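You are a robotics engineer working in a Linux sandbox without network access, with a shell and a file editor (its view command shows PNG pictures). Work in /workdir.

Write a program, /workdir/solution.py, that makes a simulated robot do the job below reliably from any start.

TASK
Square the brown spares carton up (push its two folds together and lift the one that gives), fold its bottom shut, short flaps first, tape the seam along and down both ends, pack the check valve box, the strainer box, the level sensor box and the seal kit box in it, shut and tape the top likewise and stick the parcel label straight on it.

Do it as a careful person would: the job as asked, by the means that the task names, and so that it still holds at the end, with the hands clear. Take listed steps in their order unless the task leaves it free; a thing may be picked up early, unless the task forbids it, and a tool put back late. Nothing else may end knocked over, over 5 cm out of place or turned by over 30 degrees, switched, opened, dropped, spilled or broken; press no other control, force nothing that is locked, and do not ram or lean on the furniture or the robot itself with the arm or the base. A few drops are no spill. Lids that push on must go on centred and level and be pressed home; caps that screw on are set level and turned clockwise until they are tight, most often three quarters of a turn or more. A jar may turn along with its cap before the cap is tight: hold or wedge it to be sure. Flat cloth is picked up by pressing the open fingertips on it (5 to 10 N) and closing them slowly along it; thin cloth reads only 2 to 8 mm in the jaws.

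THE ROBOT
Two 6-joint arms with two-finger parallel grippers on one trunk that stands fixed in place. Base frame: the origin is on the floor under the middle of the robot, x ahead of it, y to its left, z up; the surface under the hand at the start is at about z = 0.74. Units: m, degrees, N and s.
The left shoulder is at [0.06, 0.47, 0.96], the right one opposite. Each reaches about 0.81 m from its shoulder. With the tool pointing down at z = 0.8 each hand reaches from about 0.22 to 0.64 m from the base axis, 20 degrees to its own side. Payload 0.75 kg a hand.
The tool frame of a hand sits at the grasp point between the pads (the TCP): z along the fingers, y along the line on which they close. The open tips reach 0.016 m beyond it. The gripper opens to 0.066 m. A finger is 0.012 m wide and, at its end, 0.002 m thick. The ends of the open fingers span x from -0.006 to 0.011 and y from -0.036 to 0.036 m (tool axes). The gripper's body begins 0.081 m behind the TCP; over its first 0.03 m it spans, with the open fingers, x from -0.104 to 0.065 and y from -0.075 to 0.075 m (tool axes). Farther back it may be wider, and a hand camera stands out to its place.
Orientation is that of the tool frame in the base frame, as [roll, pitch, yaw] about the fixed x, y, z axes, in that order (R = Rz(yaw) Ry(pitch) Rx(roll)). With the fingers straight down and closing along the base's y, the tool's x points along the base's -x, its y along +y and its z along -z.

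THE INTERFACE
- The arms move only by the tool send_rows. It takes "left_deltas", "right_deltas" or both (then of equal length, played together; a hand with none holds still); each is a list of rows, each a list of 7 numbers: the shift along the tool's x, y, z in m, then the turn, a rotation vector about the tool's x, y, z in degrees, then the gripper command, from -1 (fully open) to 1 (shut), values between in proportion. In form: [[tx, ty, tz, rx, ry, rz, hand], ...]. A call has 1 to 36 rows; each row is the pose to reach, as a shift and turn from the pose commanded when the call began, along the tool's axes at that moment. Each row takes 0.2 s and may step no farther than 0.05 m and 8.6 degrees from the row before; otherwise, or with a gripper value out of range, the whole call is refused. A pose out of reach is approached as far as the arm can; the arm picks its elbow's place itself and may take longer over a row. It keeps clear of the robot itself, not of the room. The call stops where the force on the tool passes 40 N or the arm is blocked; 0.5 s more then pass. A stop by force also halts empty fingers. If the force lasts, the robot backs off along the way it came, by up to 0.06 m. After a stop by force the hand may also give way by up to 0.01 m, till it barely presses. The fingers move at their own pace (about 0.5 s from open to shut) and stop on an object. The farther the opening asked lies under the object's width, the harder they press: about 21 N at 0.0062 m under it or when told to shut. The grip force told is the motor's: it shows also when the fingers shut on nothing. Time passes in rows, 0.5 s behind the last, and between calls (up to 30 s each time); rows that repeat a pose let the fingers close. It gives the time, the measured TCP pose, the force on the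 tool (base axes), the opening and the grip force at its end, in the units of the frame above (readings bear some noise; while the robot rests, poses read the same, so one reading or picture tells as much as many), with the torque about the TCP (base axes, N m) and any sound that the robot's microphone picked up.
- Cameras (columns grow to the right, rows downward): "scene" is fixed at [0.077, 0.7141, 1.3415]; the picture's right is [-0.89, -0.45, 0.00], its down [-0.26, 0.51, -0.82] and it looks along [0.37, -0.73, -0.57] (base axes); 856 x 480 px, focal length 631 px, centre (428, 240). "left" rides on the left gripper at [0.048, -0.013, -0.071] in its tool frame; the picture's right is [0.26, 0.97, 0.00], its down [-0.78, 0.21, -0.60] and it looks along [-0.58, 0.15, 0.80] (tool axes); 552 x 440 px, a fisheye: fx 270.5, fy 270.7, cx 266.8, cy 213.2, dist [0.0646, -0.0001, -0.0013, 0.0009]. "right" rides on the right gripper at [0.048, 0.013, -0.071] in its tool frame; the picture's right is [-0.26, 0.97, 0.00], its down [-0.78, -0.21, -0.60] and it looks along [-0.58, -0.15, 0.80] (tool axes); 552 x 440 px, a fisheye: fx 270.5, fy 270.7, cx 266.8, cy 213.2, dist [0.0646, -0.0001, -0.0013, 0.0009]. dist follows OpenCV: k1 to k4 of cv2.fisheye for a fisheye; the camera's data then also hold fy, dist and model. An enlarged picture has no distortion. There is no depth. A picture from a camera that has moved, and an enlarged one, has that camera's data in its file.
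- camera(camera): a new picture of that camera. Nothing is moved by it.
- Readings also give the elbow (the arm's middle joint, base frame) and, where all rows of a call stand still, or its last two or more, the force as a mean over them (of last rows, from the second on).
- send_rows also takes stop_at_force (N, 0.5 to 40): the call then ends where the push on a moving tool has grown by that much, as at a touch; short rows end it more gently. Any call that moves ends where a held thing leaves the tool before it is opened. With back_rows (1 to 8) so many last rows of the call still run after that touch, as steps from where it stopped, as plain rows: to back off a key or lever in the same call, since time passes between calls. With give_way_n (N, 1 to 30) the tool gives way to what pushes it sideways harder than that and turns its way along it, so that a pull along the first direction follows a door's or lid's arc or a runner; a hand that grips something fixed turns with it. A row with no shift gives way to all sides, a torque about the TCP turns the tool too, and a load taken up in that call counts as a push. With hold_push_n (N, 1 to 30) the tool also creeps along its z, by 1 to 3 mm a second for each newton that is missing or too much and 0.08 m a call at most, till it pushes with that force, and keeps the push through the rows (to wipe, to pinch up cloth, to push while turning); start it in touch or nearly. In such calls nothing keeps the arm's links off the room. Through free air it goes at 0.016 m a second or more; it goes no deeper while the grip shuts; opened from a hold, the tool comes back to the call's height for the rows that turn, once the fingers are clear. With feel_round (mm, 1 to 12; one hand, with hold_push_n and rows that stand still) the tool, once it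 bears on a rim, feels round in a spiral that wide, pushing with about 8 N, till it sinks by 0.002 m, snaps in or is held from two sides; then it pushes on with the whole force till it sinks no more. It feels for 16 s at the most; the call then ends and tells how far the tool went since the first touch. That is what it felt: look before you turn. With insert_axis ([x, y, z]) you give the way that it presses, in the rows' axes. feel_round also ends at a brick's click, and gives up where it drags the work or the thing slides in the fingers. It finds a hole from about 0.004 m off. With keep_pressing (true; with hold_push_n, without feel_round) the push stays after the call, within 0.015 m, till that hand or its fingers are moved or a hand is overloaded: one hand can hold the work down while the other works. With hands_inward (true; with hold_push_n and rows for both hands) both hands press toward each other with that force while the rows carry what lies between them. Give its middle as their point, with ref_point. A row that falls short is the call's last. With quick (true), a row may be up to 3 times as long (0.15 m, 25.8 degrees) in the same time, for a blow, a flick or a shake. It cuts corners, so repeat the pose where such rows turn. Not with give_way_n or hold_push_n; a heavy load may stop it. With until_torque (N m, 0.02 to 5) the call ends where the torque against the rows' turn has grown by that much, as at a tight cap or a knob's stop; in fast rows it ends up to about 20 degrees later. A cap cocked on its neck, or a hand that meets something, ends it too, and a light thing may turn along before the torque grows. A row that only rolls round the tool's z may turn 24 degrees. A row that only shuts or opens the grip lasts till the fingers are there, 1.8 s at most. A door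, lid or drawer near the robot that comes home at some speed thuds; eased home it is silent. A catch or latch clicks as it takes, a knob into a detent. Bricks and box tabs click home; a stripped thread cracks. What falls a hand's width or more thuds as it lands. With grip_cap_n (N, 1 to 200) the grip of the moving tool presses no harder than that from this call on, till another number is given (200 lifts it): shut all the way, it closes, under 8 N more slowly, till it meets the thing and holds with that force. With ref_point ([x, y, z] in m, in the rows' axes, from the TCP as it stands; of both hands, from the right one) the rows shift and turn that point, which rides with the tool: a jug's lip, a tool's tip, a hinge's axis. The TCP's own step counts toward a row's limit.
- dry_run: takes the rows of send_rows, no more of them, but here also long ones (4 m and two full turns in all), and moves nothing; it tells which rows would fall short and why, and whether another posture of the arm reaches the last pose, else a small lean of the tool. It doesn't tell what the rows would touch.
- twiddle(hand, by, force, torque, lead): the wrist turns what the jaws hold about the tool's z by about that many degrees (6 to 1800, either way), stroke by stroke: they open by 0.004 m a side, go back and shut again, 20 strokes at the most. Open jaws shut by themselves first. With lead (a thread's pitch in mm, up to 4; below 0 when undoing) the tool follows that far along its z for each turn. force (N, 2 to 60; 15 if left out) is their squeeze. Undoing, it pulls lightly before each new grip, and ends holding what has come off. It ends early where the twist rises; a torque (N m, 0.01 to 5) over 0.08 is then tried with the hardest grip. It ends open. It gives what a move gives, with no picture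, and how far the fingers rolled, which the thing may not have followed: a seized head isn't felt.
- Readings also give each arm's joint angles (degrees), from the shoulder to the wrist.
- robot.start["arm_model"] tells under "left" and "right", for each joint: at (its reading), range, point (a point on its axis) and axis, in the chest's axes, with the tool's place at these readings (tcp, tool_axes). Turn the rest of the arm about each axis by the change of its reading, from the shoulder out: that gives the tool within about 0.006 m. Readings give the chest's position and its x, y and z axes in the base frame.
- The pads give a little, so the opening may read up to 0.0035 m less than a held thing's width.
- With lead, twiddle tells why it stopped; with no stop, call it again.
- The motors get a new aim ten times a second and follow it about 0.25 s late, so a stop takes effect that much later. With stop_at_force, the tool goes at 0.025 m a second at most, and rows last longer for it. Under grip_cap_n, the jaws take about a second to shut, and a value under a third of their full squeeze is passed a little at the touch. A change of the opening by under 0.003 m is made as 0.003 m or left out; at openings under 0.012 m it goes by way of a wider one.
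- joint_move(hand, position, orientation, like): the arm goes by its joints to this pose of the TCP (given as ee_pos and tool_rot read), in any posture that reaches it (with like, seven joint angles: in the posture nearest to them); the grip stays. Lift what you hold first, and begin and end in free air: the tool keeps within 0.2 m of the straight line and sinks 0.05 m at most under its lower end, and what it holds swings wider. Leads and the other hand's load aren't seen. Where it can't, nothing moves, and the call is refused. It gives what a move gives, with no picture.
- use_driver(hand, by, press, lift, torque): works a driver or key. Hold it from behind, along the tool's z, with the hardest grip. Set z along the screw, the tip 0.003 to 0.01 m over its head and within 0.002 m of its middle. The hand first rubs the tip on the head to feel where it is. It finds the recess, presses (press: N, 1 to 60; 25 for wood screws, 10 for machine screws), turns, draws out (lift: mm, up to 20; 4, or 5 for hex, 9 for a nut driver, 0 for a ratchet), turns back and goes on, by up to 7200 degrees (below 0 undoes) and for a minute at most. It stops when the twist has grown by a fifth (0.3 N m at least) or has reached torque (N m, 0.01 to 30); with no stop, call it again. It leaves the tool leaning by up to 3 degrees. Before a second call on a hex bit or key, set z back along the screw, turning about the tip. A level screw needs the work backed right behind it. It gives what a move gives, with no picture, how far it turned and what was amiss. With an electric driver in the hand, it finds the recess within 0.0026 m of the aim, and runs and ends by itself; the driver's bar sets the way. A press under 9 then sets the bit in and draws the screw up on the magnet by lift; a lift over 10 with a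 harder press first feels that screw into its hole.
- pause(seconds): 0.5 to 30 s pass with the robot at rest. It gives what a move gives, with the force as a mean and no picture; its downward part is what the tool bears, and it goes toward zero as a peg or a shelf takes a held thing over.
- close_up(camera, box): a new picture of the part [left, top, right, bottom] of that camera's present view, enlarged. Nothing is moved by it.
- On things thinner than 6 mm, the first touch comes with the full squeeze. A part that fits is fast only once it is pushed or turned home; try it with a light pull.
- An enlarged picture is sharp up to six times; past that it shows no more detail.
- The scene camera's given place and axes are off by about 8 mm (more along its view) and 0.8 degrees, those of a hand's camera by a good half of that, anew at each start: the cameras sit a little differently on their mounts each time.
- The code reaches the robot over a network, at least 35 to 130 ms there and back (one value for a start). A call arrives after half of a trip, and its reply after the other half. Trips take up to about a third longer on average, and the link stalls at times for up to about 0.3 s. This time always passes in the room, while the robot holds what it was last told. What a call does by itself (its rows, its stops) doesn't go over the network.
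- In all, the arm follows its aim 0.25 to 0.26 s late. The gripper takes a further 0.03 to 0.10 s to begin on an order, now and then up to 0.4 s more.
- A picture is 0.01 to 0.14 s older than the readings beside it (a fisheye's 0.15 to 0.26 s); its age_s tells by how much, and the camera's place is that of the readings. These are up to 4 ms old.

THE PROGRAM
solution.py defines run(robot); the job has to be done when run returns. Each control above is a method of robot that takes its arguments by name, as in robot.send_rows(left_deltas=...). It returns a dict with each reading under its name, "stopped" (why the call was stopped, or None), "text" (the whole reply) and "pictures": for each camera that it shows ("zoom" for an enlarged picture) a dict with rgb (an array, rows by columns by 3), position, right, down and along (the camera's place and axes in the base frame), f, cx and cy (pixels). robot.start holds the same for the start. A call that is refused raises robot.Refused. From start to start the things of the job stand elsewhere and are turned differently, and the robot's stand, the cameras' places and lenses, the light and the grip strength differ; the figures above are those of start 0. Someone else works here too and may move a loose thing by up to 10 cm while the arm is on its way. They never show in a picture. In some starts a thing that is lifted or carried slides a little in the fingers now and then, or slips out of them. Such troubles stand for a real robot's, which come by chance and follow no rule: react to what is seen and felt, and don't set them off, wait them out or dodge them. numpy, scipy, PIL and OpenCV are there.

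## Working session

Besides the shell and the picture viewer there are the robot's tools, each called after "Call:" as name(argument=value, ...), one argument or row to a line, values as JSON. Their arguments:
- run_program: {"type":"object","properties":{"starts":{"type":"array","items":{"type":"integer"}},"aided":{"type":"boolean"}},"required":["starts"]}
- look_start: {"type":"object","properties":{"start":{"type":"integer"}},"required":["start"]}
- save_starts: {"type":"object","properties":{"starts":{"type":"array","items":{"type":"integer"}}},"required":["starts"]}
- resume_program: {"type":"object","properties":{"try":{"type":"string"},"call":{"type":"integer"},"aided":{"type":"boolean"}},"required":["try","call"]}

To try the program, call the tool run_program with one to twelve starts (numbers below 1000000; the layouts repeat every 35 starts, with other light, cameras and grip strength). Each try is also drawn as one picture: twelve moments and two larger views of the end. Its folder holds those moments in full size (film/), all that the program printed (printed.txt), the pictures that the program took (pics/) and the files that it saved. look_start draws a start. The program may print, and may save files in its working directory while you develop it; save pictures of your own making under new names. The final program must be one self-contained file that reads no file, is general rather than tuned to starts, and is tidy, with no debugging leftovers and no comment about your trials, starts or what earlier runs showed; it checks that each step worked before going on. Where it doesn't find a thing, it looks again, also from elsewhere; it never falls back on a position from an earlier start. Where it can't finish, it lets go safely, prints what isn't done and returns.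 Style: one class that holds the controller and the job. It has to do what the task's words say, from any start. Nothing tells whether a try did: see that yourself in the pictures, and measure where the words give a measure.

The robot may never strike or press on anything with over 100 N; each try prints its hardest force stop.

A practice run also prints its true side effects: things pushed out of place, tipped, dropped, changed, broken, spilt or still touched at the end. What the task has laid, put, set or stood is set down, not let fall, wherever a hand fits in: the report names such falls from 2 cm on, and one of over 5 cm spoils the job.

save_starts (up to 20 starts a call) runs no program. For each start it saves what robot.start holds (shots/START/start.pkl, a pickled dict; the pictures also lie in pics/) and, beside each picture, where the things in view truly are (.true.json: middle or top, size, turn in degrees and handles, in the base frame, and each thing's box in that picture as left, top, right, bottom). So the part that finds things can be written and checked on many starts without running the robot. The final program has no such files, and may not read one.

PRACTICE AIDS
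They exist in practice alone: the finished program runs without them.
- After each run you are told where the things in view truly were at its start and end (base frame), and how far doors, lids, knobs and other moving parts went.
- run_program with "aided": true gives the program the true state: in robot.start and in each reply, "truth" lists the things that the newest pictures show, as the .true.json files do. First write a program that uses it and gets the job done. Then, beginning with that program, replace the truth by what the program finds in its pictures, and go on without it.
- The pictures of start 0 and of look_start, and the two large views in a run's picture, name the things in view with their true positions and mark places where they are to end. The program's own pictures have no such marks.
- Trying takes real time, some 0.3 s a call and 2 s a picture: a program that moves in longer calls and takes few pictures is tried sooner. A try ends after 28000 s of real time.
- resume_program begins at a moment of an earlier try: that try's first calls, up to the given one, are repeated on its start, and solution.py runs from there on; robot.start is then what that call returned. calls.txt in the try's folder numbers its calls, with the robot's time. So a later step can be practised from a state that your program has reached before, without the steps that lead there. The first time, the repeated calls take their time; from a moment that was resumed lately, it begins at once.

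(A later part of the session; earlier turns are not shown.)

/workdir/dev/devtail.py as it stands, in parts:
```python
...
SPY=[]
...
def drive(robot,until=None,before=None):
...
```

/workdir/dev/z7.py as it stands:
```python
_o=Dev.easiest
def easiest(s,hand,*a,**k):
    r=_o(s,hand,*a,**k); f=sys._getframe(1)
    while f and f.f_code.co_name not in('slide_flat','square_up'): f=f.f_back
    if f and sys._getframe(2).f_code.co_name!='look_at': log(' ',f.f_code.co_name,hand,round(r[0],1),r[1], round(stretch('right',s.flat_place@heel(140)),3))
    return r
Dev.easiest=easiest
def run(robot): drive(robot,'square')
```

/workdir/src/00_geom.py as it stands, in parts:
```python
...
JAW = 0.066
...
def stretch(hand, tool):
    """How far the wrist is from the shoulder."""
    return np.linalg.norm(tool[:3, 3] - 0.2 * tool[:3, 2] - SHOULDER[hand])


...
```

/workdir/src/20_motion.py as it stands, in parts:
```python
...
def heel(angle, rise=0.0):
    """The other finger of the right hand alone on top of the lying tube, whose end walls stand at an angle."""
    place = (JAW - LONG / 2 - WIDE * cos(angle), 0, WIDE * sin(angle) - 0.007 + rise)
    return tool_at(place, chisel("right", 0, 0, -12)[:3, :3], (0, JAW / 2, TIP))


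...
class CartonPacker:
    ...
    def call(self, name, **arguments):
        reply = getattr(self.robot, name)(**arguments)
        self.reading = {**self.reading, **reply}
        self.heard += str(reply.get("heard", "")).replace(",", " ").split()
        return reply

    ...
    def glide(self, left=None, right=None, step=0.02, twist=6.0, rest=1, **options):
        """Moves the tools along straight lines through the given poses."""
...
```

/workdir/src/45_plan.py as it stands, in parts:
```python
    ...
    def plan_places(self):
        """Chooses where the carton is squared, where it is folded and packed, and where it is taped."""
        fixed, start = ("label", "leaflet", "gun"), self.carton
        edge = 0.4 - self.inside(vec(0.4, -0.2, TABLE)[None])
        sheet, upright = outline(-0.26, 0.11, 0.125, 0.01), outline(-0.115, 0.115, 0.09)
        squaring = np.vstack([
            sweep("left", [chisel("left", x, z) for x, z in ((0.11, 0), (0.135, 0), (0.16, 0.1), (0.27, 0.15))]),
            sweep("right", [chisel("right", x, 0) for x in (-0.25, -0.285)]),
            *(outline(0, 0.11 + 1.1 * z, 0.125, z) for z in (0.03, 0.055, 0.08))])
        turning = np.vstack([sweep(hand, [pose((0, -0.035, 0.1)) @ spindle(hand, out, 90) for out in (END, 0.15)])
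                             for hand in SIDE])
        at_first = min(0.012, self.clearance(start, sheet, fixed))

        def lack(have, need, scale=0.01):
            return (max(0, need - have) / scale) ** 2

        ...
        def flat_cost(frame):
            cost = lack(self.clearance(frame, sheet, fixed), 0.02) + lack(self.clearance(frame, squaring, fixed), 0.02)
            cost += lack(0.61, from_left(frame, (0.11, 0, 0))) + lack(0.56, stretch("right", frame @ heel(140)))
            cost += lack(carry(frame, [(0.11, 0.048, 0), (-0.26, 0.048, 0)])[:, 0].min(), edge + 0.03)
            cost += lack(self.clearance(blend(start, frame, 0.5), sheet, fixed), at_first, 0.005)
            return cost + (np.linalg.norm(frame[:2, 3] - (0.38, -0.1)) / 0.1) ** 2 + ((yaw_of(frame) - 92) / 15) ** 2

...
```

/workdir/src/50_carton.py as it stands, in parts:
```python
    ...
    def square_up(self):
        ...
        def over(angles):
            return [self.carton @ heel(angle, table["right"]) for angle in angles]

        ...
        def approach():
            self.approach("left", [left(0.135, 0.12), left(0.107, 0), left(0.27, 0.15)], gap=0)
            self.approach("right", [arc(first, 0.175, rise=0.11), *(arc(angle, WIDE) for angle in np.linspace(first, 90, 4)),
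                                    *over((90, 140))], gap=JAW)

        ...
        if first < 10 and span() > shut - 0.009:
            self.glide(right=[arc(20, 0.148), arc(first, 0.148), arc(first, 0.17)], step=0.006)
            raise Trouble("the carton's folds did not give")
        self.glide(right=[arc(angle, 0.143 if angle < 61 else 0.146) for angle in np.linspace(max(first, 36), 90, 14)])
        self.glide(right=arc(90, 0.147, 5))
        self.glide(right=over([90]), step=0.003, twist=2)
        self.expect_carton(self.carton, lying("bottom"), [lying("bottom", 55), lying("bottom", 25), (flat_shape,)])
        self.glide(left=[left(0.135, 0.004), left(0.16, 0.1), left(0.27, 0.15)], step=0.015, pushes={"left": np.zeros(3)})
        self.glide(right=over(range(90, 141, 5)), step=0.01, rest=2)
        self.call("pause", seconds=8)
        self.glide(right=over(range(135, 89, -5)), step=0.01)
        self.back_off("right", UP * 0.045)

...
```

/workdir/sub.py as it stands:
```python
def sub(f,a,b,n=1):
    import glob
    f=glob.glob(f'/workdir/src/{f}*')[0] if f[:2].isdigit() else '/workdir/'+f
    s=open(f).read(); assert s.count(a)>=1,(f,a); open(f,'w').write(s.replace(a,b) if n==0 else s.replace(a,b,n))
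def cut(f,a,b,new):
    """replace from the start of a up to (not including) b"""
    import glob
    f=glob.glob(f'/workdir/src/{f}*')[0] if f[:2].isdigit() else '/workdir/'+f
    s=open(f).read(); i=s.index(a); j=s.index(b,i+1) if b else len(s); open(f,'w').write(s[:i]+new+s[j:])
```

View /workdir/shots/34/pics/000_scene.png

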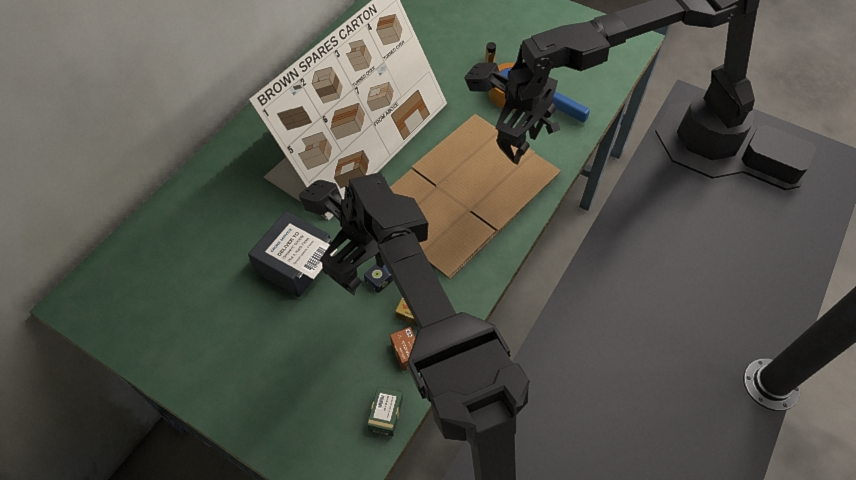

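```bash
cd /workdir && cat > tmp/e26.py <<'EOF'
from sub import *
sub('45','lack(0.56, stretch("right", frame @ heel(140)))','lack(0.57, stretch("right", frame @ heel(135)))')
sub('45','for x in (-0.25, -0.285)]','for x in (-0.25, -0.28)]')
sub('50','''*over((90, 140))], gap=JAW)''','''*over((90, 132))], gap=JAW)''')
sub('50','''        self.glide(right=over(range(90, 141, 5)), step=0.01, rest=2)
        self.call("pause", seconds=8)
        self.glide(right=over(range(135, 89, -5)), step=0.01)
''','''        bend = [tool for angle, tool in zip(range(92, 141, 4), over(range(92, 141, 4)))
                if angle < 133 or stretch("right", tool) < 0.585]
        self.glide(right=bend, step=0.01, rest=2)
        self.call("pause", seconds=8)
        self.glide(right=bend[::-1] + over([90]), step=0.01)
''')
EOF
PYTHONPATH=. python3 tmp/e26.py; export OMP_NUM_THREADS=1; ./mk dev/z7.py; timeout 500 python3 dev/mock.py 34 18 24 & M=1 timeout 500 python3 dev/mock.py 21 19 0 ; wait; cat tmp/mock/log.txt tmp/mock1/log.txt | tr '\n' ' ' | sed 's/START/\n/g; s/  */ /g; s/slide_flat [a-z]* [0-9. ]*//g'; grep -n "^BULK" -A6 src/*.py
```

```text
21 ok t=219
34 ok t=242
19 ok t=214
18 ok t=229
0 ok t=241
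24 ok t=238

 34 places [(0.47, -0.07, 79), (0.36, -0.06, 93), (0.38, -0.0, 100)] edge 0.27 square_up left 0.5 0 0.578 square_up right 0.7 0 0.578 square {r gun square_u: -7} 
 18 places [(0.33, -0.2, 90), (0.3, -0.2, 93), (0.3, -0.06, 100)] edge 0.22 square_up left 0.4 0 0.434 square_up right 0.2 0 0.434 square {r gun square_u: 1} 
 24 places [(0.42, -0.08, 91), (0.38, -0.09, 93), (0.36, -0.05, 100)] edge 0.22 square_up left 0.3 0 0.561 square_up right 0.2 0 0.561 
 21 places [(0.49, -0.06, 89), (0.33, -0.05, 93), (0.36, -0.0, 100)] edge 0.22 square_up left 0.3 0 0.576 square_up right 0.6 0 0.576 
 19 places [(0.51, -0.12, 90), (0.41, -0.11, 93), (0.39, -0.03, 93)] edge 0.32 square_up left 0.1 0 0.566 square_up right 0.3 0 0.566 
 0 places [(0.31, -0.12, 105), (0.33, -0.09, 93), (0.34, -0.0, 100)] edge 0.19 square_up left 0.3 0 0.537 square_up right 0.2 0 0.537 src/10_vision.py:350:BULK = {"gun": [(pose(), (-0.016, -0.063, -0.029), (0.154, 0.063, 0.029)),
src/10_vision.py-351-                (pose(), (-0.154, -0.028, -0.017), (-0.016, 0.028, 0.017))],
src/10_vision.py-352-        "label": [(pose(), (-0.084, -0.059, -0.075), (0.022, 0.059, 0)), (pose(), (0, -0.038, -0.05), (0.057, 0.038, 0.002))],
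src/10_vision.py-353-        "leaflet": [(pose(matrix=ry(-63)), (0, -0.215, -0.05), (0.3, 0.215, 0.002))]}
```

```bash
cd /workdir; cat > dev/z3.py <<'EOF'
SPY.append(lambda tag: tag[:8]=='square_u' and int(tag[8:])>=55 or tag[:8]=='fetch_ca')
def run(robot): drive(robot)
EOF
grep -n "" src/50_carton.py | sed -n '26,84p' | awk -F: '{print $1-26": "substr($0,index($0,$2),70)}' | tail -14; ./mk dev/z3.py
```

```text
45:         self.glide(right=[arc(angle, 0.135 + angle / 6000, rise=rise) 
46:         if first < 10 and span() > shut - 0.009:
47:             self.glide(right=[arc(20, 0.148), arc(first, 0.148), arc(f
48:             raise Trouble("the carton's folds did not give")
49:         self.glide(right=[arc(angle, 0.143 if angle < 61 else 0.146) f
50:         self.glide(right=arc(90, 0.147, 5))
51:         self.glide(right=over([90]), step=0.003, twist=2)
52:         self.expect_carton(self.carton, lying("bottom"), [lying("botto
53:         self.glide(left=[left(0.135, 0.004), left(0.16, 0.1), left(0.2
54:         bend = [tool for angle, tool in zip(range(92, 141, 4), over(ra
55:                 if angle < 133 or stretch("right", tool) < 0.585]
56:         self.glide(right=bend, step=0.01, rest=2)
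57:         self.call("pause", seconds=8)
58:         self.glide(right=bend[::-1] + over([90]), step=0.01)
```

Call:
run_program(
  starts=[62,53,67,68,70,69,92,88,83,85,102,89],
  aided=true,
)

```text
start 62: the program ran to its end; ended at 1637 s after 725 calls; force stops 1, the hardest at 40 N; side effects: none; picture: runs/067_start62/film.png
truly, at the start (base frame, m): brown spares carton middle [0.449, -0.117, 0.742], turned -105.0 degrees; check valve box middle [0.296, 0.051, 0.757], turned 126.0 degrees; brown spares carton inside top [0.408, -0.105, 0.818], turned -105.0 degrees; strainer box middle [0.328, 0.285, 0.76], turned -150.0 degrees; level sensor box middle [0.49, 0.291, 0.755], turned 99.0 degrees; seal kit box middle [0.397, 0.208, 0.754], turned 167.0 degrees; parcel label middle [0.517, 0.115, 0.815], turned -89.0 degrees; brown spares carton left bottom flap middle [0.378, -0.061, 0.748], turned to 0.0 degrees (shut 90.0, open 0.0); brown spares carton front bottom flap middle [0.365, -0.094, 0.742], turned to 0.0 degrees (shut 90.0, open 0.0); brown spares carton left wall middle [0.458, -0.083, 0.748], turned to 2.0 degrees (shut 90.0, open 0.0); brown spares carton back bottom flap middle [0.326, -0.238, 0.751], turned to 0.0 degrees (shut 90.0, open 0.0); brown spares carton back wall middle [0.409, -0.261, 0.751], turned to 178.0 degrees (shut 90.0, open 0.0); brown spares carton left top flap middle [0.537, -0.105, 0.748], turned to 0.0 degrees (shut 90.0, open 0.0); brown spares carton front top flap middle [0.532, -0.139, 0.742], turned to 0.0 degrees (shut 90.0, open 0.0); brown spares carton back top flap middle [0.492, -0.284, 0.751], turned to 0.0 degrees (shut 90.0, open 0.0); label feeder middle [0.543, 0.116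, 0.777], turned -89.0 degrees
truly, at the end (base frame, m): brown spares carton middle [0.359, -0.015, 0.79], turned -99.0 degrees; check valve box middle [0.335, -0.012, 0.761], turned 81.0 degrees; strainer box middle [0.292, -0.005, 0.764], turned 81.0 degrees; level sensor box middle [0.257, -0.07, 0.762], turned 76.0 degrees; seal kit box middle [0.316, -0.082, 0.761], turned 82.0 degrees; parcel label middle [0.517, 0.115, 0.815], turned -89.0 degrees; brown spares carton back top flap middle [0.215, 0.004, 0.876], turned to 12.3 degrees (shut 90.0, open 0.0); brown spares carton right top flap middle [0.27, -0.078, 0.838], turned to 84.1 degrees (shut 90.0, open 0.0); brown spares carton left top flap middle [0.296, 0.068, 0.836], turned to 87.4 degrees (shut 90.0, open 0.0); brown spares carton front top flap middle [0.338, -0.012, 0.869], turned to 35.0 degrees (shut 90.0, open 0.0); brown spares carton right wall middle [0.265, -0.115, 0.79], turned to 88.4 degrees (shut 90.0, open 0.0); brown spares carton left wall middle [0.301, 0.106, 0.79], turned to 88.4 degrees (shut 90.0, open 0.0); brown spares carton back wall middle [0.207, 0.005, 0.79], turned to 91.6 degrees (shut 90.0, open 0.0); brown spares carton left bottom flap middle [0.295, 0.068, 0.746], turned to 89.7 degrees (shut 90.0, open 0.0); brown spares carton right bottom flap middle [0.27, -0.078, 0.746], turned to 89.7 degrees (shut 90.0, open 0.0); brown spares carton back bottom flap middle [0.244, -0.001, 0.742], turned to 89.9 degrees (shut 90.0, open 0.0)
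truly, parts that move: brown spares carton left bottom flap turns from 90 (shut) to 0 (open) degrees: 0 at the start, 0 to 145.8 on the way, 89.7 at the end; brown spares carton front bottom flap turns from 90 (shut) to 0 (open) degrees: 0 at the start, -0.3 to 90.3 on the way, 89.9 at the end; brown spares carton left wall turns from 90 (shut) to 0 (open) degrees: 2 at the start, 2 to 135 on the way, 88.4 at the end; brown spares carton back bottom flap turns from 90 (shut) to 0 (open) degrees: 0 at the start, -11.9 to 90.3 on the way, 89.9 at the end; brown spares carton back wall turns from 90 (shut) to 0 (open) degrees: 178 at the start, 45 to 178 on the way, 91.6 at the end; brown spares carton left top flap turns from 90 (shut) to 0 (open) degrees: 0 at the start, 0 to 144 on the way, 87.4 at the end; brown spares carton front top flap turns from 90 (shut) to 0 (open) degrees: 0 at the start, -71.5 to 69.2 on the way, 35 at the end; brown spares carton back top flap turns from 90 (shut) to 0 (open) degrees: 0 at the start, -72.9 to 50.4 on the way, 12.3 at the end
Trouble: stopped in row 1 (left hand): the arm was blocked; the commanded pose is now the measured one.
Trouble: the carton is nowhere to be seen.
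Trouble: the carton is nowhere to be seen.
Trouble: the carton is nowhere to be seen.
Trouble: the carton is nowhere to be seen.
Trouble: the carton is nowhere to be seen.
Trouble: the carton is nowhere to be seen.
Trouble: the carton is nowhere to be seen.
Trouble: the carton is nowhere to be seen.
Trouble: the carton is nowhere to be seen.
Trouble: the carton is nowhere to be seen.
Trouble: the carton is nowhere to be seen.

start 53: the program ran to its end; ended at 1385 s after 583 calls; force stops 4, the hardest at 40 N; side effects: none; picture: runs/067_start53/film.png
truly, at the start (base frame, m): brown spares carton middle [0.328, -0.2, 0.742], turned -90.0 degrees; check valve box middle [0.625, 0.08, 0.757], turned -113.0 degrees; brown spares carton inside top [0.286, -0.201, 0.818], turned -90.0 degrees; strainer box middle [0.472, 0.209, 0.76], turned 97.0 degrees; level sensor box middle [0.381, 0.194, 0.755], turned -120.0 degrees; seal kit box middle [0.28, 0.061, 0.754], turned 90.0 degrees; parcel label middle [0.454, 0.062, 0.815], turned -117.0 degrees; label feeder middle [0.478, 0.051, 0.777], turned -117.0 degrees; brown spares carton left wall middle [0.328, -0.165, 0.748], turned to 2.0 degrees (shut 90.0, open 0.0); brown spares carton left top flap middle [0.41, -0.165, 0.748], turned to 0.0 degrees (shut 90.0, open 0.0); brown spares carton front top flap middle [0.414, -0.2, 0.742], turned to 0.0 degrees (shut 90.0, open 0.0); brown spares carton back wall middle [0.329, -0.35, 0.751], turned to 178.0 degrees (shut 90.0, open 0.0); brown spares carton left bottom flap middle [0.245, -0.166, 0.748], turned to 0.0 degrees (shut 90.0, open 0.0); brown spares carton back top flap middle [0.415, -0.35, 0.751], turned to 0.0 degrees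 (shut 90.0, open 0.0); brown spares carton front bottom flap middle [0.242, -0.201, 0.742], turned to 0.0 degrees (shut 90.0, open 0.0); brown spares carton back bottom flap middle [0.242, -0.351, 0.751], turned to 0.0 degrees (shut 90.0, open 0.0)
truly, at the end (base frame, m): brown spares carton middle [0.443, -0.171, 0.79], turned -53.0 degrees; parcel label middle [0.394, -0.201, 0.84], turned -143.0 degrees; brown spares carton right top flap middle [0.425, -0.278, 0.834], turned to 90.0 degrees (shut 90.0, open 0.0); brown spares carton back top flap middle [0.352, -0.242, 0.838], turned to 90.0 degrees (shut 90.0, open 0.0); brown spares carton right wall middle [0.449, -0.308, 0.79], turned to 89.0 degrees (shut 90.0, open 0.0); brown spares carton back wall middle [0.321, -0.265, 0.79], turned to 91.0 degrees (shut 90.0, open 0.0); blue tape gun middle [0.508, -0.528, 0.769], turned 8.0 degrees
truly, parts that move: brown spares carton left wall turns from 90 (shut) to 0 (open) degrees: 2 at the start, 2 to 135.1 on the way, 89 at the end; brown spares carton left top flap turns from 90 (shut) to 0 (open) degrees: 0 at the start, 0 to 145.8 on the way, 90 at the end; brown spares carton front top flap turns from 90 (shut) to 0 (open) degrees: 0 at the start, -72.6 to 90.3 on the way, 90.3 at the end; brown spares carton back wall turns from 90 (shut) to 0 (open) degrees: 178 at the start, 45 to 178 on the way, 91 at the end; brown spares carton left bottom flap turns from 90 (shut) to 0 (open) degrees: 0 at the start, 0 to 143.5 on the way, 89.7 at the end; brown spares carton back top flap turns from 90 (shut) to 0 (open) degrees: 0 at the start, -72.9 to 90.3 on the way, 90 at the end; brown spares carton front bottom flap turns from 90 (shut) to 0 (open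) degrees: 0 at the start, -11.6 to 90.3 on the way, 90 at the end; brown spares carton back bottom flap turns from 90 (shut) to 0 (open) degrees: 0 at the start, -14 to 90.3 on the way, 90 at the end
Trouble: stopped in row 4 (left hand): the force on the tool passed its limit at 40 N (the readings are from after the stop); the commanded pose is now the measured one.
Trouble: stopped in row 4 (left hand): the arm was blocked; the commanded pose is now the measured one.

start 67: the program ran to its end; ended at 1245 s after 537 calls; force stops 0; side effects: none; picture: runs/067_start67/film.png
truly, at the start (base frame, m): check valve box middle [0.339, -0.056, 0.757], turned 148.0 degrees; brown spares carton inside top [0.458, -0.214, 0.818], turned -102.0 degrees; strainer box middle [0.445, 0.133, 0.76], turned -38.0 degrees; level sensor box middle [0.432, 0.035, 0.755], turned 4.0 degrees; seal kit box middle [0.343, 0.179, 0.754], turned -126.0 degrees; parcel label middle [0.537, 0.104, 0.815], turned -92.0 degrees; brown spares carton front bottom flap middle [0.414, -0.204, 0.742], turned to 0.0 degrees (shut 90.0, open 0.0); brown spares carton left bottom flap middle [0.426, -0.171, 0.748], turned to 0.0 degrees (shut 90.0, open 0.0); brown spares carton left wall middle [0.506, -0.189, 0.748], turned to 2.0 degrees (shut 90.0, open 0.0); brown spares carton back bottom flap middle [0.382, -0.351, 0.751], turned to 0.0 degrees (shut 90.0, open 0.0); brown spares carton back wall middle [0.466, -0.369, 0.751], turned to 178.0 degrees (shut 90.0, open 0.0); brown spares carton right bottom flap middle [0.378, -0.386, 0.744], turned to -0.0 degrees (shut 90.0, open 0.0); brown spares carton right wall middle [0.459, -0.404, 0.744], turned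 to 2.0 degrees (shut 90.0, open 0.0); brown spares carton front top flap middle [0.583, -0.242, 0.742], turned to 0.0 degrees (shut 90.0, open 0.0); brown spares carton left top flap middle [0.587, -0.207, 0.748], turned to 0.0 degrees (shut 90.0, open 0.0); brown spares carton back top flap middle [0.551, -0.388, 0.751], turned to 0.0 degrees (shut 90.0, open 0.0)
truly, at the end (base frame, m): brown spares carton middle [0.446, -0.18, 0.79], turned -54.0 degrees; check valve box middle [0.403, -0.202, 0.763], turned 126.0 degrees; brown spares carton inside top [0.384, -0.225, 0.748], turned -54.0 degrees; parcel label middle [0.398, -0.205, 0.84], turned -144.0 degrees; brown spares carton right top flap middle [0.426, -0.285, 0.834], turned to 90.0 degrees (shut 90.0, open 0.0); brown spares carton back top flap middle [0.352, -0.248, 0.838], turned to 90.0 degrees (shut 90.0, open 0.0); brown spares carton right wall middle [0.449, -0.316, 0.79], turned to 89.7 degrees (shut 90.0, open 0.0); blue tape gun middle [0.486, -0.566, 0.769], turned 11.0 degrees; brown spares carton back wall middle [0.321, -0.27, 0.79], turned to 90.3 degrees (shut 90.0, open 0.0)
truly, parts that move: brown spares carton front bottom flap turns from 90 (shut) to 0 (open) degrees: 0 at the start, 0 to 90.3 on the way, 90 at the end; brown spares carton left bottom flap turns from 90 (shut) to 0 (open) degrees: 0 at the start, 0 to 146.8 on the way, 89.7 at the end; brown spares carton left wall turns from 90 (shut) to 0 (open) degrees: 2 at the start, 2 to 135 on the way, 89.7 at the end; brown spares carton back bottom flap turns from 90 (shut) to 0 (open) degrees: 0 at the start, -10.4 to 90.3 on the way, 90 at the end; brown spares carton back wall turns from 90 (shut) to 0 (open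) degrees: 178 at the start, 45 to 178 on the way, 90.3 at the end; brown spares carton right bottom flap turns from 90 (shut) to 0 (open) degrees: -0 at the start, -0 to 143.6 on the way, 89.7 at the end; brown spares carton right wall turns from 90 (shut) to 0 (open) degrees: 2 at the start, 2 to 135 on the way, 89.7 at the end; brown spares carton front top flap turns from 90 (shut) to 0 (open) degrees: 0 at the start, -70.8 to 90.4 on the way, 90.3 at the end
Trouble: the seal kit is no longer where it was.

start 68: the program ran to its end; ended at 1507 s after 668 calls; force stops 3, the hardest at 40 N; side effects: none; picture: runs/067_start68/film.png
truly, at the start (base frame, m): brown spares carton middle [0.403, -0.142, 0.742], turned -99.0 degrees; check valve box middle [0.283, 0.07, 0.757], turned -81.0 degrees; brown spares carton inside top [0.362, -0.135, 0.818], turned -99.0 degrees; strainer box middle [0.357, 0.275, 0.76], turned -164.0 degrees; level sensor box middle [0.392, 0.046, 0.755], turned 81.0 degrees; seal kit box middle [0.564, -0.003, 0.754], turned -124.0 degrees; parcel label middle [0.497, 0.119, 0.815], turned -58.0 degrees; brown spares carton back top flap middle [0.466, -0.303, 0.751], turned to 0.0 degrees (shut 90.0, open 0.0); brown spares carton back wall middle [0.38, -0.29, 0.751], turned to 178.0 degrees (shut 90.0, open 0.0); brown spares carton back bottom flap middle [0.295, -0.277, 0.751], turned to 0.0 degrees (shut 90.0, open 0.0); brown spares carton front top flap middle [0.489, -0.155, 0.742], turned to 0.0 degrees (shut 90.0, open 0.0); brown spares carton left top flap middle [0.49, -0.12, 0.748], turned to 0.0 degrees (shut 90.0, open 0.0); brown spares carton left wall middle [0.409, -0.107, 0.748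], turned to 2.0 degrees (shut 90.0, open 0.0); label feeder middle [0.519, 0.132, 0.777], turned -58.0 degrees; brown spares carton front bottom flap middle [0.318, -0.129, 0.742], turned to 0.0 degrees (shut 90.0, open 0.0); brown spares carton left bottom flap middle [0.327, -0.094, 0.748], turned to 0.0 degrees (shut 90.0, open 0.0)
truly, at the end (base frame, m): brown spares carton middle [0.431, -0.161, 0.79], turned -50.0 degrees; parcel label middle [0.385, -0.197, 0.84], turned -143.0 degrees; brown spares carton right top flap middle [0.419, -0.267, 0.834], turned to 90.0 degrees (shut 90.0, open 0.0); brown spares carton back top flap middle [0.343, -0.235, 0.838], turned to 89.9 degrees (shut 90.0, open 0.0); brown spares carton right wall middle [0.444, -0.297, 0.79], turned to 89.5 degrees (shut 90.0, open 0.0); brown spares carton back wall middle [0.314, -0.26, 0.79], turned to 90.5 degrees (shut 90.0, open 0.0); blue tape gun middle [0.494, -0.56, 0.769], turned -21.0 degrees
truly, parts that move: brown spares carton back top flap turns from 90 (shut) to 0 (open) degrees: 0 at the start, -65.4 to 90.3 on the way, 89.9 at the end; brown spares carton back wall turns from 90 (shut) to 0 (open) degrees: 178 at the start, 45 to 178 on the way, 90.5 at the end; brown spares carton back bottom flap turns from 90 (shut) to 0 (open) degrees: 0 at the start, -14.7 to 90.3 on the way, 90 at the end; brown spares carton front top flap turns from 90 (shut) to 0 (open) degrees: 0 at the start, -69.6 to 90.3 on the way, 90.3 at the end; brown spares carton left top flap turns from 90 (shut) to 0 (open) degrees: 0 at the start, 0 to 134.9 on the way, 90 at the end; brown spares carton left wall turns from 90 (shut) to 0 (open) degrees: 2 at the start, 2 to 135.1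 on the way, 89.5 at the end; brown spares carton front bottom flap turns from 90 (shut) to 0 (open) degrees: 0 at the start, -10.4 to 90.3 on the way, 90 at the end; brown spares carton left bottom flap turns from 90 (shut) to 0 (open) degrees: 0 at the start, 0 to 143.7 on the way, 89.7 at the end
Trouble: stopped in row 3 (right hand): the force on the tool passed its limit at 40 N (the readings are from after the stop); the commanded pose is now the measured one.
Trouble: left hand out of reach, approached as far as the arm can.
Trouble: the label is nowhere to be seen.

start 70: the program ran to its end; ended at 1311 s after 549 calls; force stops 0; side effects: none; picture: runs/067_start70/film.png
truly, at the start (base frame, m): brown spares carton middle [0.31, -0.121, 0.742], turned -75.0 degrees; check valve box middle [0.313, 0.17, 0.757], turned 12.0 degrees; brown spares carton inside top [0.269, -0.132, 0.818], turned -75.0 degrees; strainer box middle [0.3, 0.299, 0.76], turned 171.0 degrees; level sensor box middle [0.412, 0.125, 0.755], turned 141.0 degrees; seal kit box middle [0.465, -0.036, 0.754], turned 97.0 degrees; parcel label middle [0.538, 0.152, 0.815], turned -55.0 degrees; brown spares carton back top flap middle [0.433, -0.243, 0.751], turned to 0.0 degrees (shut 90.0, open 0.0); brown spares carton back wall middle [0.349, -0.266, 0.751], turned to 178.0 degrees (shut 90.0, open 0.0); brown spares carton front top flap middle [0.393, -0.098, 0.742], turned to 0.0 degrees (shut 90.0, open 0.0); brown spares carton left top flap middle [0.38, -0.066, 0.748], turned to 0.0 degrees (shut 90.0, open 0.0); brown spares carton left wall middle [0.301, -0.087, 0.748], turned to 2.0 degrees (shut 90.0, open 0.0); brown spares carton right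 top flap middle [0.438, -0.278, 0.744], turned to -0.0 degrees (shut 90.0, open 0.0); brown spares carton right wall middle [0.359, -0.3, 0.744], turned to 2.0 degrees (shut 90.0, open 0.0); brown spares carton back bottom flap middle [0.266, -0.289, 0.751], turned to 0.0 degrees (shut 90.0, open 0.0); brown spares carton front bottom flap middle [0.227, -0.144, 0.742], turned to 0.0 degrees (shut 90.0, open 0.0)
truly, at the end (base frame, m): brown spares carton middle [0.43, -0.161, 0.79], turned -53.0 degrees; brown spares carton inside top [0.369, -0.207, 0.748], turned -53.0 degrees; strainer box middle [0.335, -0.222, 0.765], turned -51.0 degrees; seal kit box middle [0.441, -0.247, 0.761], turned 122.0 degrees; parcel label middle [0.383, -0.191, 0.84], turned -145.0 degrees; brown spares carton right top flap middle [0.413, -0.268, 0.834], turned to 90.0 degrees (shut 90.0, open 0.0); brown spares carton back top flap middle [0.339, -0.233, 0.838], turned to 89.9 degrees (shut 90.0, open 0.0); blue tape gun middle [0.446, -0.491, 0.769], turned 32.0 degrees; brown spares carton right wall middle [0.437, -0.298, 0.79], turned to 88.9 degrees (shut 90.0, open 0.0)
truly, parts that move: brown spares carton back top flap turns from 90 (shut) to 0 (open) degrees: 0 at the start, -74.2 to 90.3 on the way, 89.9 at the end; brown spares carton back wall turns from 90 (shut) to 0 (open) degrees: 178 at the start, 45 to 178 on the way, 91.1 at the end; brown spares carton front top flap turns from 90 (shut) to 0 (open) degrees: 0 at the start, -75.6 to 90.3 on the way, 90.3 at the end; brown spares carton left top flap turns from 90 (shut) to 0 (open) degrees: 0 at the start, 0 to 148.2 on the way, 90 at the end; brown spares carton left wall turns from 90 (shut) to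 0 (open) degrees: 2 at the start, 2 to 135.1 on the way, 88.9 at the end; brown spares carton right top flap turns from 90 (shut) to 0 (open) degrees: -0 at the start, -0 to 137.7 on the way, 90 at the end; brown spares carton right wall turns from 90 (shut) to 0 (open) degrees: 2 at the start, 2 to 135.1 on the way, 88.9 at the end; brown spares carton back bottom flap turns from 90 (shut) to 0 (open) degrees: 0 at the start, -14 to 90.3 on the way, 90 at the end
Trouble: left hand out of reach, approached as far as the arm can.

start 69: the program ran to its end; ended at 1204 s after 500 calls; force stops 1, the hardest at 40 N; side effects: none; picture: runs/067_start69/film.png
truly, at the start (base frame, m): check valve box middle [0.329, 0.354, 0.757], turned 109.0 degrees; brown spares carton inside top [0.432, -0.06, 0.818], turned -101.0 degrees; strainer box middle [0.361, 0.238, 0.76], turned -35.0 degrees; level sensor box middle [0.487, 0.119, 0.755], turned -102.0 degrees; seal kit box middle [0.394, 0.162, 0.754], turned 8.0 degrees; parcel label middle [0.627, 0.192, 0.815], turned -89.0 degrees; brown spares carton left bottom flap middle [0.4, -0.018, 0.748], turned to 0.0 degrees (shut 90.0, open 0.0); brown spares carton front bottom flap middle [0.389, -0.051, 0.742], turned to 0.0 degrees (shut 90.0, open 0.0); brown spares carton back bottom flap middle [0.36, -0.198, 0.751], turned to 0.0 degrees (shut 90.0, open 0.0); brown spares carton left wall middle [0.481, -0.033, 0.748], turned to 2.0 degrees (shut 90.0, open 0.0); brown spares carton right bottom flap middle [0.357, -0.234, 0.744], turned to -0.0 degrees (shut 90.0, open 0.0); brown spares carton back wall middle [0.445, -0.215, 0.751], turned to 178.0 degrees (shut 90.0, open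 0.0); brown spares carton right wall middle [0.438, -0.25, 0.744], turned to 2.0 degrees (shut 90.0, open 0.0); brown spares carton left top flap middle [0.561, -0.049, 0.748], turned to 0.0 degrees (shut 90.0, open 0.0); brown spares carton front top flap middle [0.558, -0.085, 0.742], turned to 0.0 degrees (shut 90.0, open 0.0); brown spares carton back top flap middle [0.53, -0.232, 0.751], turned to 0.0 degrees (shut 90.0, open 0.0)
truly, at the end (base frame, m): brown spares carton middle [0.446, -0.183, 0.79], turned -53.0 degrees; check valve box middle [0.407, -0.208, 0.763], turned -51.0 degrees; parcel label middle [0.402, -0.21, 0.84], turned -144.0 degrees; brown spares carton right top flap middle [0.429, -0.288, 0.834], turned to 90.0 degrees (shut 90.0, open 0.0); brown spares carton back top flap middle [0.354, -0.253, 0.838], turned to 90.0 degrees (shut 90.0, open 0.0); blue tape gun middle [0.474, -0.465, 0.769], turned -13.0 degrees; brown spares carton right wall middle [0.452, -0.319, 0.79], turned to 89.4 degrees (shut 90.0, open 0.0); brown spares carton back wall middle [0.324, -0.276, 0.79], turned to 90.6 degrees (shut 90.0, open 0.0); brown spares carton front top flap middle [0.415, -0.205, 0.838], turned to 90.3 degrees (shut 90.0, open 0.0)
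truly, parts that move: brown spares carton left bottom flap turns from 90 (shut) to 0 (open) degrees: 0 at the start, 0 to 145.3 on the way, 89.7 at the end; brown spares carton front bottom flap turns from 90 (shut) to 0 (open) degrees: 0 at the start, 0 to 90.4 on the way, 90 at the end; brown spares carton back bottom flap turns from 90 (shut) to 0 (open) degrees: 0 at the start, -13.2 to 90.4 on the way, 90 at the end; brown spares carton left wall turns from 90 (shut) to 0 (open) degrees: 2 at the start, 2 to 135 on the way, 89.4 at the end; brown spares carton right bottom flap turns from 90 (shut) to 0 (open) degrees: -0 at the start, -0 to 141.4 on the way, 89.7 at the end; brown spares carton back wall turns from 90 (shut) to 0 (open) degrees: 178 at the start, 45 to 178 on the way, 90.6 at the end; brown spares carton right wall turns from 90 (shut) to 0 (open) degrees: 2 at the start, 2 to 135 on the way, 89.4 at the end; brown spares carton left top flap turns from 90 (shut) to 0 (open) degrees: 0 at the start, 0 to 143.3 on the way, 90 at the end
Trouble: left hand out of reach, approached as far as the arm can.

start 92: the program ran to its end; ended at 1414 s after 601 calls; force stops 0; side effects: none; picture: runs/067_start92/film.png
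truly, at the start (base frame, m): brown spares carton middle [0.444, -0.166, 0.742], turned -89.0 degrees; check valve box middle [0.391, 0.05, 0.757], turned 105.0 degrees; brown spares carton inside top [0.402, -0.167, 0.818], turned -89.0 degrees; strainer box middle [0.503, 0.172, 0.76], turned -176.0 degrees; level sensor box middle [0.554, -0.001, 0.755], turned -164.0 degrees; seal kit box middle [0.383, 0.154, 0.754], turned -39.0 degrees; parcel label middle [0.639, 0.126, 0.815], turned -85.0 degrees; brown spares carton back wall middle [0.445, -0.316, 0.751], turned to 178.0 degrees (shut 90.0, open 0.0); brown spares carton back bottom flap middle [0.359, -0.317, 0.751], turned to 0.0 degrees (shut 90.0, open 0.0); brown spares carton back top flap middle [0.532, -0.315, 0.751], turned to 0.0 degrees (shut 90.0, open 0.0); brown spares carton front bottom flap middle [0.357, -0.167, 0.742], turned to 0.0 degrees (shut 90.0, open 0.0); brown spares carton left wall middle [0.443, -0.131, 0.748], turned to 2.0 degrees (shut 90.0, open 0.0); brown spares carton left bottom flap middle [0.361, -0.132, 0.748], turned to 0.0 degrees (shut 90.0, open 0.0); brown spares carton front top flap middle [0.53, -0.165, 0.742], turned to 0.0 degrees (shut 90.0, open 0.0); brown spares carton left top flap middle [0.526, -0.13, 0.748], turned to 0.0 degrees (shut 90.0, open 0.0); blue tape gun middle [0.611, -0.48, 0.769], turned 28.0 degrees
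truly, at the end (base frame, m): brown spares carton middle [0.463, -0.167, 0.79], turned -51.0 degrees; parcel label middle [0.418, -0.196, 0.84], turned -142.0 degrees; brown spares carton right top flap middle [0.45, -0.274, 0.834], turned to 90.0 degrees (shut 90.0, open 0.0); brown spares carton back top flap middle [0.375, -0.242, 0.838], turned to 90.1 degrees (shut 90.0, open 0.0); brown spares carton back wall middle [0.345, -0.266, 0.79], turned to 90.8 degrees (shut 90.0, open 0.0); brown spares carton right wall middle [0.475, -0.304, 0.79], turned to 89.2 degrees (shut 90.0, open 0.0)
truly, parts that move: brown spares carton back wall turns from 90 (shut) to 0 (open) degrees: 178 at the start, 45 to 178 on the way, 90.8 at the end; brown spares carton back bottom flap turns from 90 (shut) to 0 (open) degrees: 0 at the start, -15.3 to 90.3 on the way, 90 at the end; brown spares carton back top flap turns from 90 (shut) to 0 (open) degrees: 0 at the start, -71.9 to 90.3 on the way, 90.1 at the end; brown spares carton front bottom flap turns from 90 (shut) to 0 (open) degrees: 0 at the start, -0.6 to 90.3 on the way, 90 at the end; brown spares carton left wall turns from 90 (shut) to 0 (open) degrees: 2 at the start, 2 to 135 on the way, 89.2 at the end; brown spares carton left bottom flap turns from 90 (shut) to 0 (open) degrees: 0 at the start, 0 to 143.8 on the way, 89.7 at the end; brown spares carton front top flap turns from 90 (shut) to 0 (open) degrees: 0 at the start, -73.6 to 90.3 on the way, 90.3 at the end; brown spares carton left top flap turns from 90 (shut) to 0 (open) degrees: 0 at the start, 0 to 144.7 on the way, 90 at the end

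start 88: the program ran to its end; ended at 411 s after 208 calls; force stops 7, the hardest at 40 N; side effects: none; picture: runs/067_start88/film.png
truly, at the start (base frame, m): brown spares carton middle [0.328, -0.2, 0.742], turned -90.0 degrees; check valve box middle [0.625, 0.08, 0.757], turned -113.0 degrees; brown spares carton inside top [0.286, -0.201, 0.818], turned -90.0 degrees; strainer box middle [0.472, 0.209, 0.76], turned 97.0 degrees; level sensor box middle [0.381, 0.194, 0.755], turned -120.0 degrees; seal kit box middle [0.28, 0.061, 0.754], turned 90.0 degrees; parcel label middle [0.454, 0.062, 0.815], turned -117.0 degrees; brown spares carton left wall middle [0.328, -0.165, 0.748], turned to 2.0 degrees (shut 90.0, open 0.0); brown spares carton left top flap middle [0.41, -0.165, 0.748], turned to 0.0 degrees (shut 90.0, open 0.0); brown spares carton front top flap middle [0.414, -0.2, 0.742], turned to 0.0 degrees (shut 90.0, open 0.0); brown spares carton left bottom flap middle [0.245, -0.166, 0.748], turned to 0.0 degrees (shut 90.0, open 0.0); brown spares carton back wall middle [0.329, -0.35, 0.751], turned to 178.0 degrees (shut 90.0, open 0.0); brown spares carton front bottom flap middle [0.242, -0.201, 0.742], turned to 0.0 degrees (shut 90.0, open 0.0); brown spares carton back top flap middle [0.415, -0.35, 0.751], turned to 0.0 degrees (shut 90.0, open 0.0); brown spares carton back bottom flap middle [0.242, -0.351, 0.751], turned to 0.0 degrees (shut 90.0, open 0.0); label feeder middle [0.478, 0.051, 0.777], turned -117.0 degrees
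truly, at the end (base frame, m): brown spares carton middle [0.312, -0.169, 0.743], turned -100.0 degrees; check valve box middle [0.405, 0.303, 0.757], turned -18.0 degrees; strainer box middle [0.472, 0.209, 0.76], turned 97.0 degrees; level sensor box middle [0.381, 0.194, 0.755], turned -120.0 degrees; seal kit box middle [0.503, 0.342, 0.754], turned 173.0 degrees; parcel label middle [0.454, 0.062, 0.815], turned -117.0 degrees; brown spares carton back bottom flap middle [0.231, -0.148, 0.902], turned to -6.7 degrees (shut 90.0, open 0.0); brown spares carton left bottom flap middle [0.252, -0.042, 0.821], turned to 0.7 degrees (shut 90.0, open 0.0); brown spares carton back wall middle [0.316, -0.163, 0.896], turned to 87.6 degrees (shut 90.0, open 0.0); brown spares carton left wall middle [0.333, -0.056, 0.82], turned to 92.4 degrees (shut 90.0, open 0.0); brown spares carton right bottom flap middle [0.213, -0.262, 0.821], turned to 0.1 degrees (shut 90.0, open 0.0); brown spares carton right wall middle [0.294, -0.276, 0.82], turned to 92.4 degrees (shut 90.0, open 0.0); brown spares carton back top flap middle [0.401, -0.178, 0.894], turned to 0.1 degrees (shut 90.0, open 0.0); brown spares carton left top flap middle [0.415, -0.07, 0.818], turned to -0.0 degrees (shut 90.0, open 0.0); brown spares carton right top flap middle [0.375, -0.291, 0.818], turned to -0.0 degrees (shut 90.0, open 0.0); brown spares carton front bottom flap middle [0.227, -0.154, 0.743], turned to -3.0 degrees (shut 90.0, open 0.0)
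truly, parts that move: brown spares carton left wall turns from 90 (shut) to 0 (open) degrees: 2 at the start, 2 to 135.1 on the way, 92.4 at the end; brown spares carton left top flap turns from 90 (shut) to 0 (open) degrees: 0 at the start, 0 to 0 on the way, -0 at the end; brown spares carton front top flap turns from 90 (shut) to 0 (open) degrees: 0 at the start, 0 to 0.1 on the way, 0.1 at the end; brown spares carton left bottom flap turns from 90 (shut) to 0 (open) degrees: 0 at the start, 0 to 0.7 on the way, 0.7 at the end; brown spares carton back wall turns from 90 (shut) to 0 (open) degrees: 178 at the start, 45 to 178 on the way, 87.6 at the end; brown spares carton front bottom flap turns from 90 (shut) to 0 (open) degrees: 0 at the start, -17.2 to 1.2 on the way, -3 at the end; brown spares carton back top flap turns from 90 (shut) to 0 (open) degrees: 0 at the start, 0 to 0.1 on the way, 0.1 at the end; brown spares carton back bottom flap turns from 90 (shut) to 0 (open) degrees: 0 at the start, -20.1 to 0.4 on the way, -6.7 at the end
Trouble: stopped in row 7 (left hand): the force on the tool passed its limit at 40 N (the readings are from after the stop); the commanded pose is now the measured one.
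Trouble: stopped in row 5 (left hand): the force on the tool passed its limit at 40 N (the readings are from after the stop); the commanded pose is now the measured one.
Trouble: the right hand cannot work at [ 0.143 -0.268  0.932].
Trouble: the right hand cannot work at [ 0.143 -0.268  0.932].
Trouble: the right hand cannot work at [ 0.143 -0.268  0.932].
Trouble: the right hand cannot work at [ 0.143 -0.268  0.932].

start 83: the program ran to its end; ended at 1247 s after 505 calls; force stops 0; side effects: none; picture: runs/067_start83/film.png
truly, at the start (base frame, m): check valve box middle [0.41, 0.004, 0.757], turned 83.0 degrees; brown spares carton inside top [0.481, -0.224, 0.818], turned -89.0 degrees; strainer box middle [0.489, 0.052, 0.76], turned 23.0 degrees; level sensor box middle [0.537, -0.048, 0.755], turned 94.0 degrees; seal kit box middle [0.334, 0.209, 0.754], turned 17.0 degrees; parcel label middle [0.613, 0.112, 0.815], turned -127.0 degrees; brown spares carton left bottom flap middle [0.44, -0.19, 0.748], turned to 0.0 degrees (shut 90.0, open 0.0); brown spares carton front bottom flap middle [0.437, -0.225, 0.742], turned to 0.0 degrees (shut 90.0, open 0.0); brown spares carton left wall middle [0.522, -0.188, 0.748], turned to 2.0 degrees (shut 90.0, open 0.0); brown spares carton back bottom flap middle [0.441, -0.375, 0.751], turned to 0.0 degrees (shut 90.0, open 0.0); brown spares carton back wall middle [0.527, -0.373, 0.751], turned to 178.0 degrees (shut 90.0, open 0.0); brown spares carton left top flap middle [0.605, -0.186, 0.748], turned to 0.0 degrees (shut 90.0, open 0.0); brown spares carton front top flap middle [0.61, -0.221, 0.742], turned to 0.0 degrees (shut 90.0, open 0.0); label feeder middle [0.633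, 0.096, 0.777], turned -127.0 degrees; brown spares carton back top flap middle [0.613, -0.371, 0.751], turned to 0.0 degrees (shut 90.0, open 0.0); carton leaflet middle [0.766, -0.284, 0.873], turned -90.0 degrees
truly, at the end (base frame, m): brown spares carton middle [0.456, -0.18, 0.79], turned -53.0 degrees; check valve box middle [0.419, -0.206, 0.763], turned -52.0 degrees; brown spares carton inside top [0.395, -0.227, 0.748], turned -53.0 degrees; level sensor box middle [0.408, -0.297, 0.762], turned -53.0 degrees; seal kit box middle [0.463, -0.26, 0.761], turned -53.0 degrees; parcel label middle [0.41, -0.207, 0.84], turned -143.0 degrees; brown spares carton right top flap middle [0.439, -0.286, 0.834], turned to 90.0 degrees (shut 90.0, open 0.0); brown spares carton back top flap middle [0.364, -0.251, 0.838], turned to 90.1 degrees (shut 90.0, open 0.0); brown spares carton right wall middle [0.463, -0.316, 0.79], turned to 89.8 degrees (shut 90.0, open 0.0); brown spares carton back wall middle [0.334, -0.274, 0.79], turned to 90.2 degrees (shut 90.0, open 0.0)
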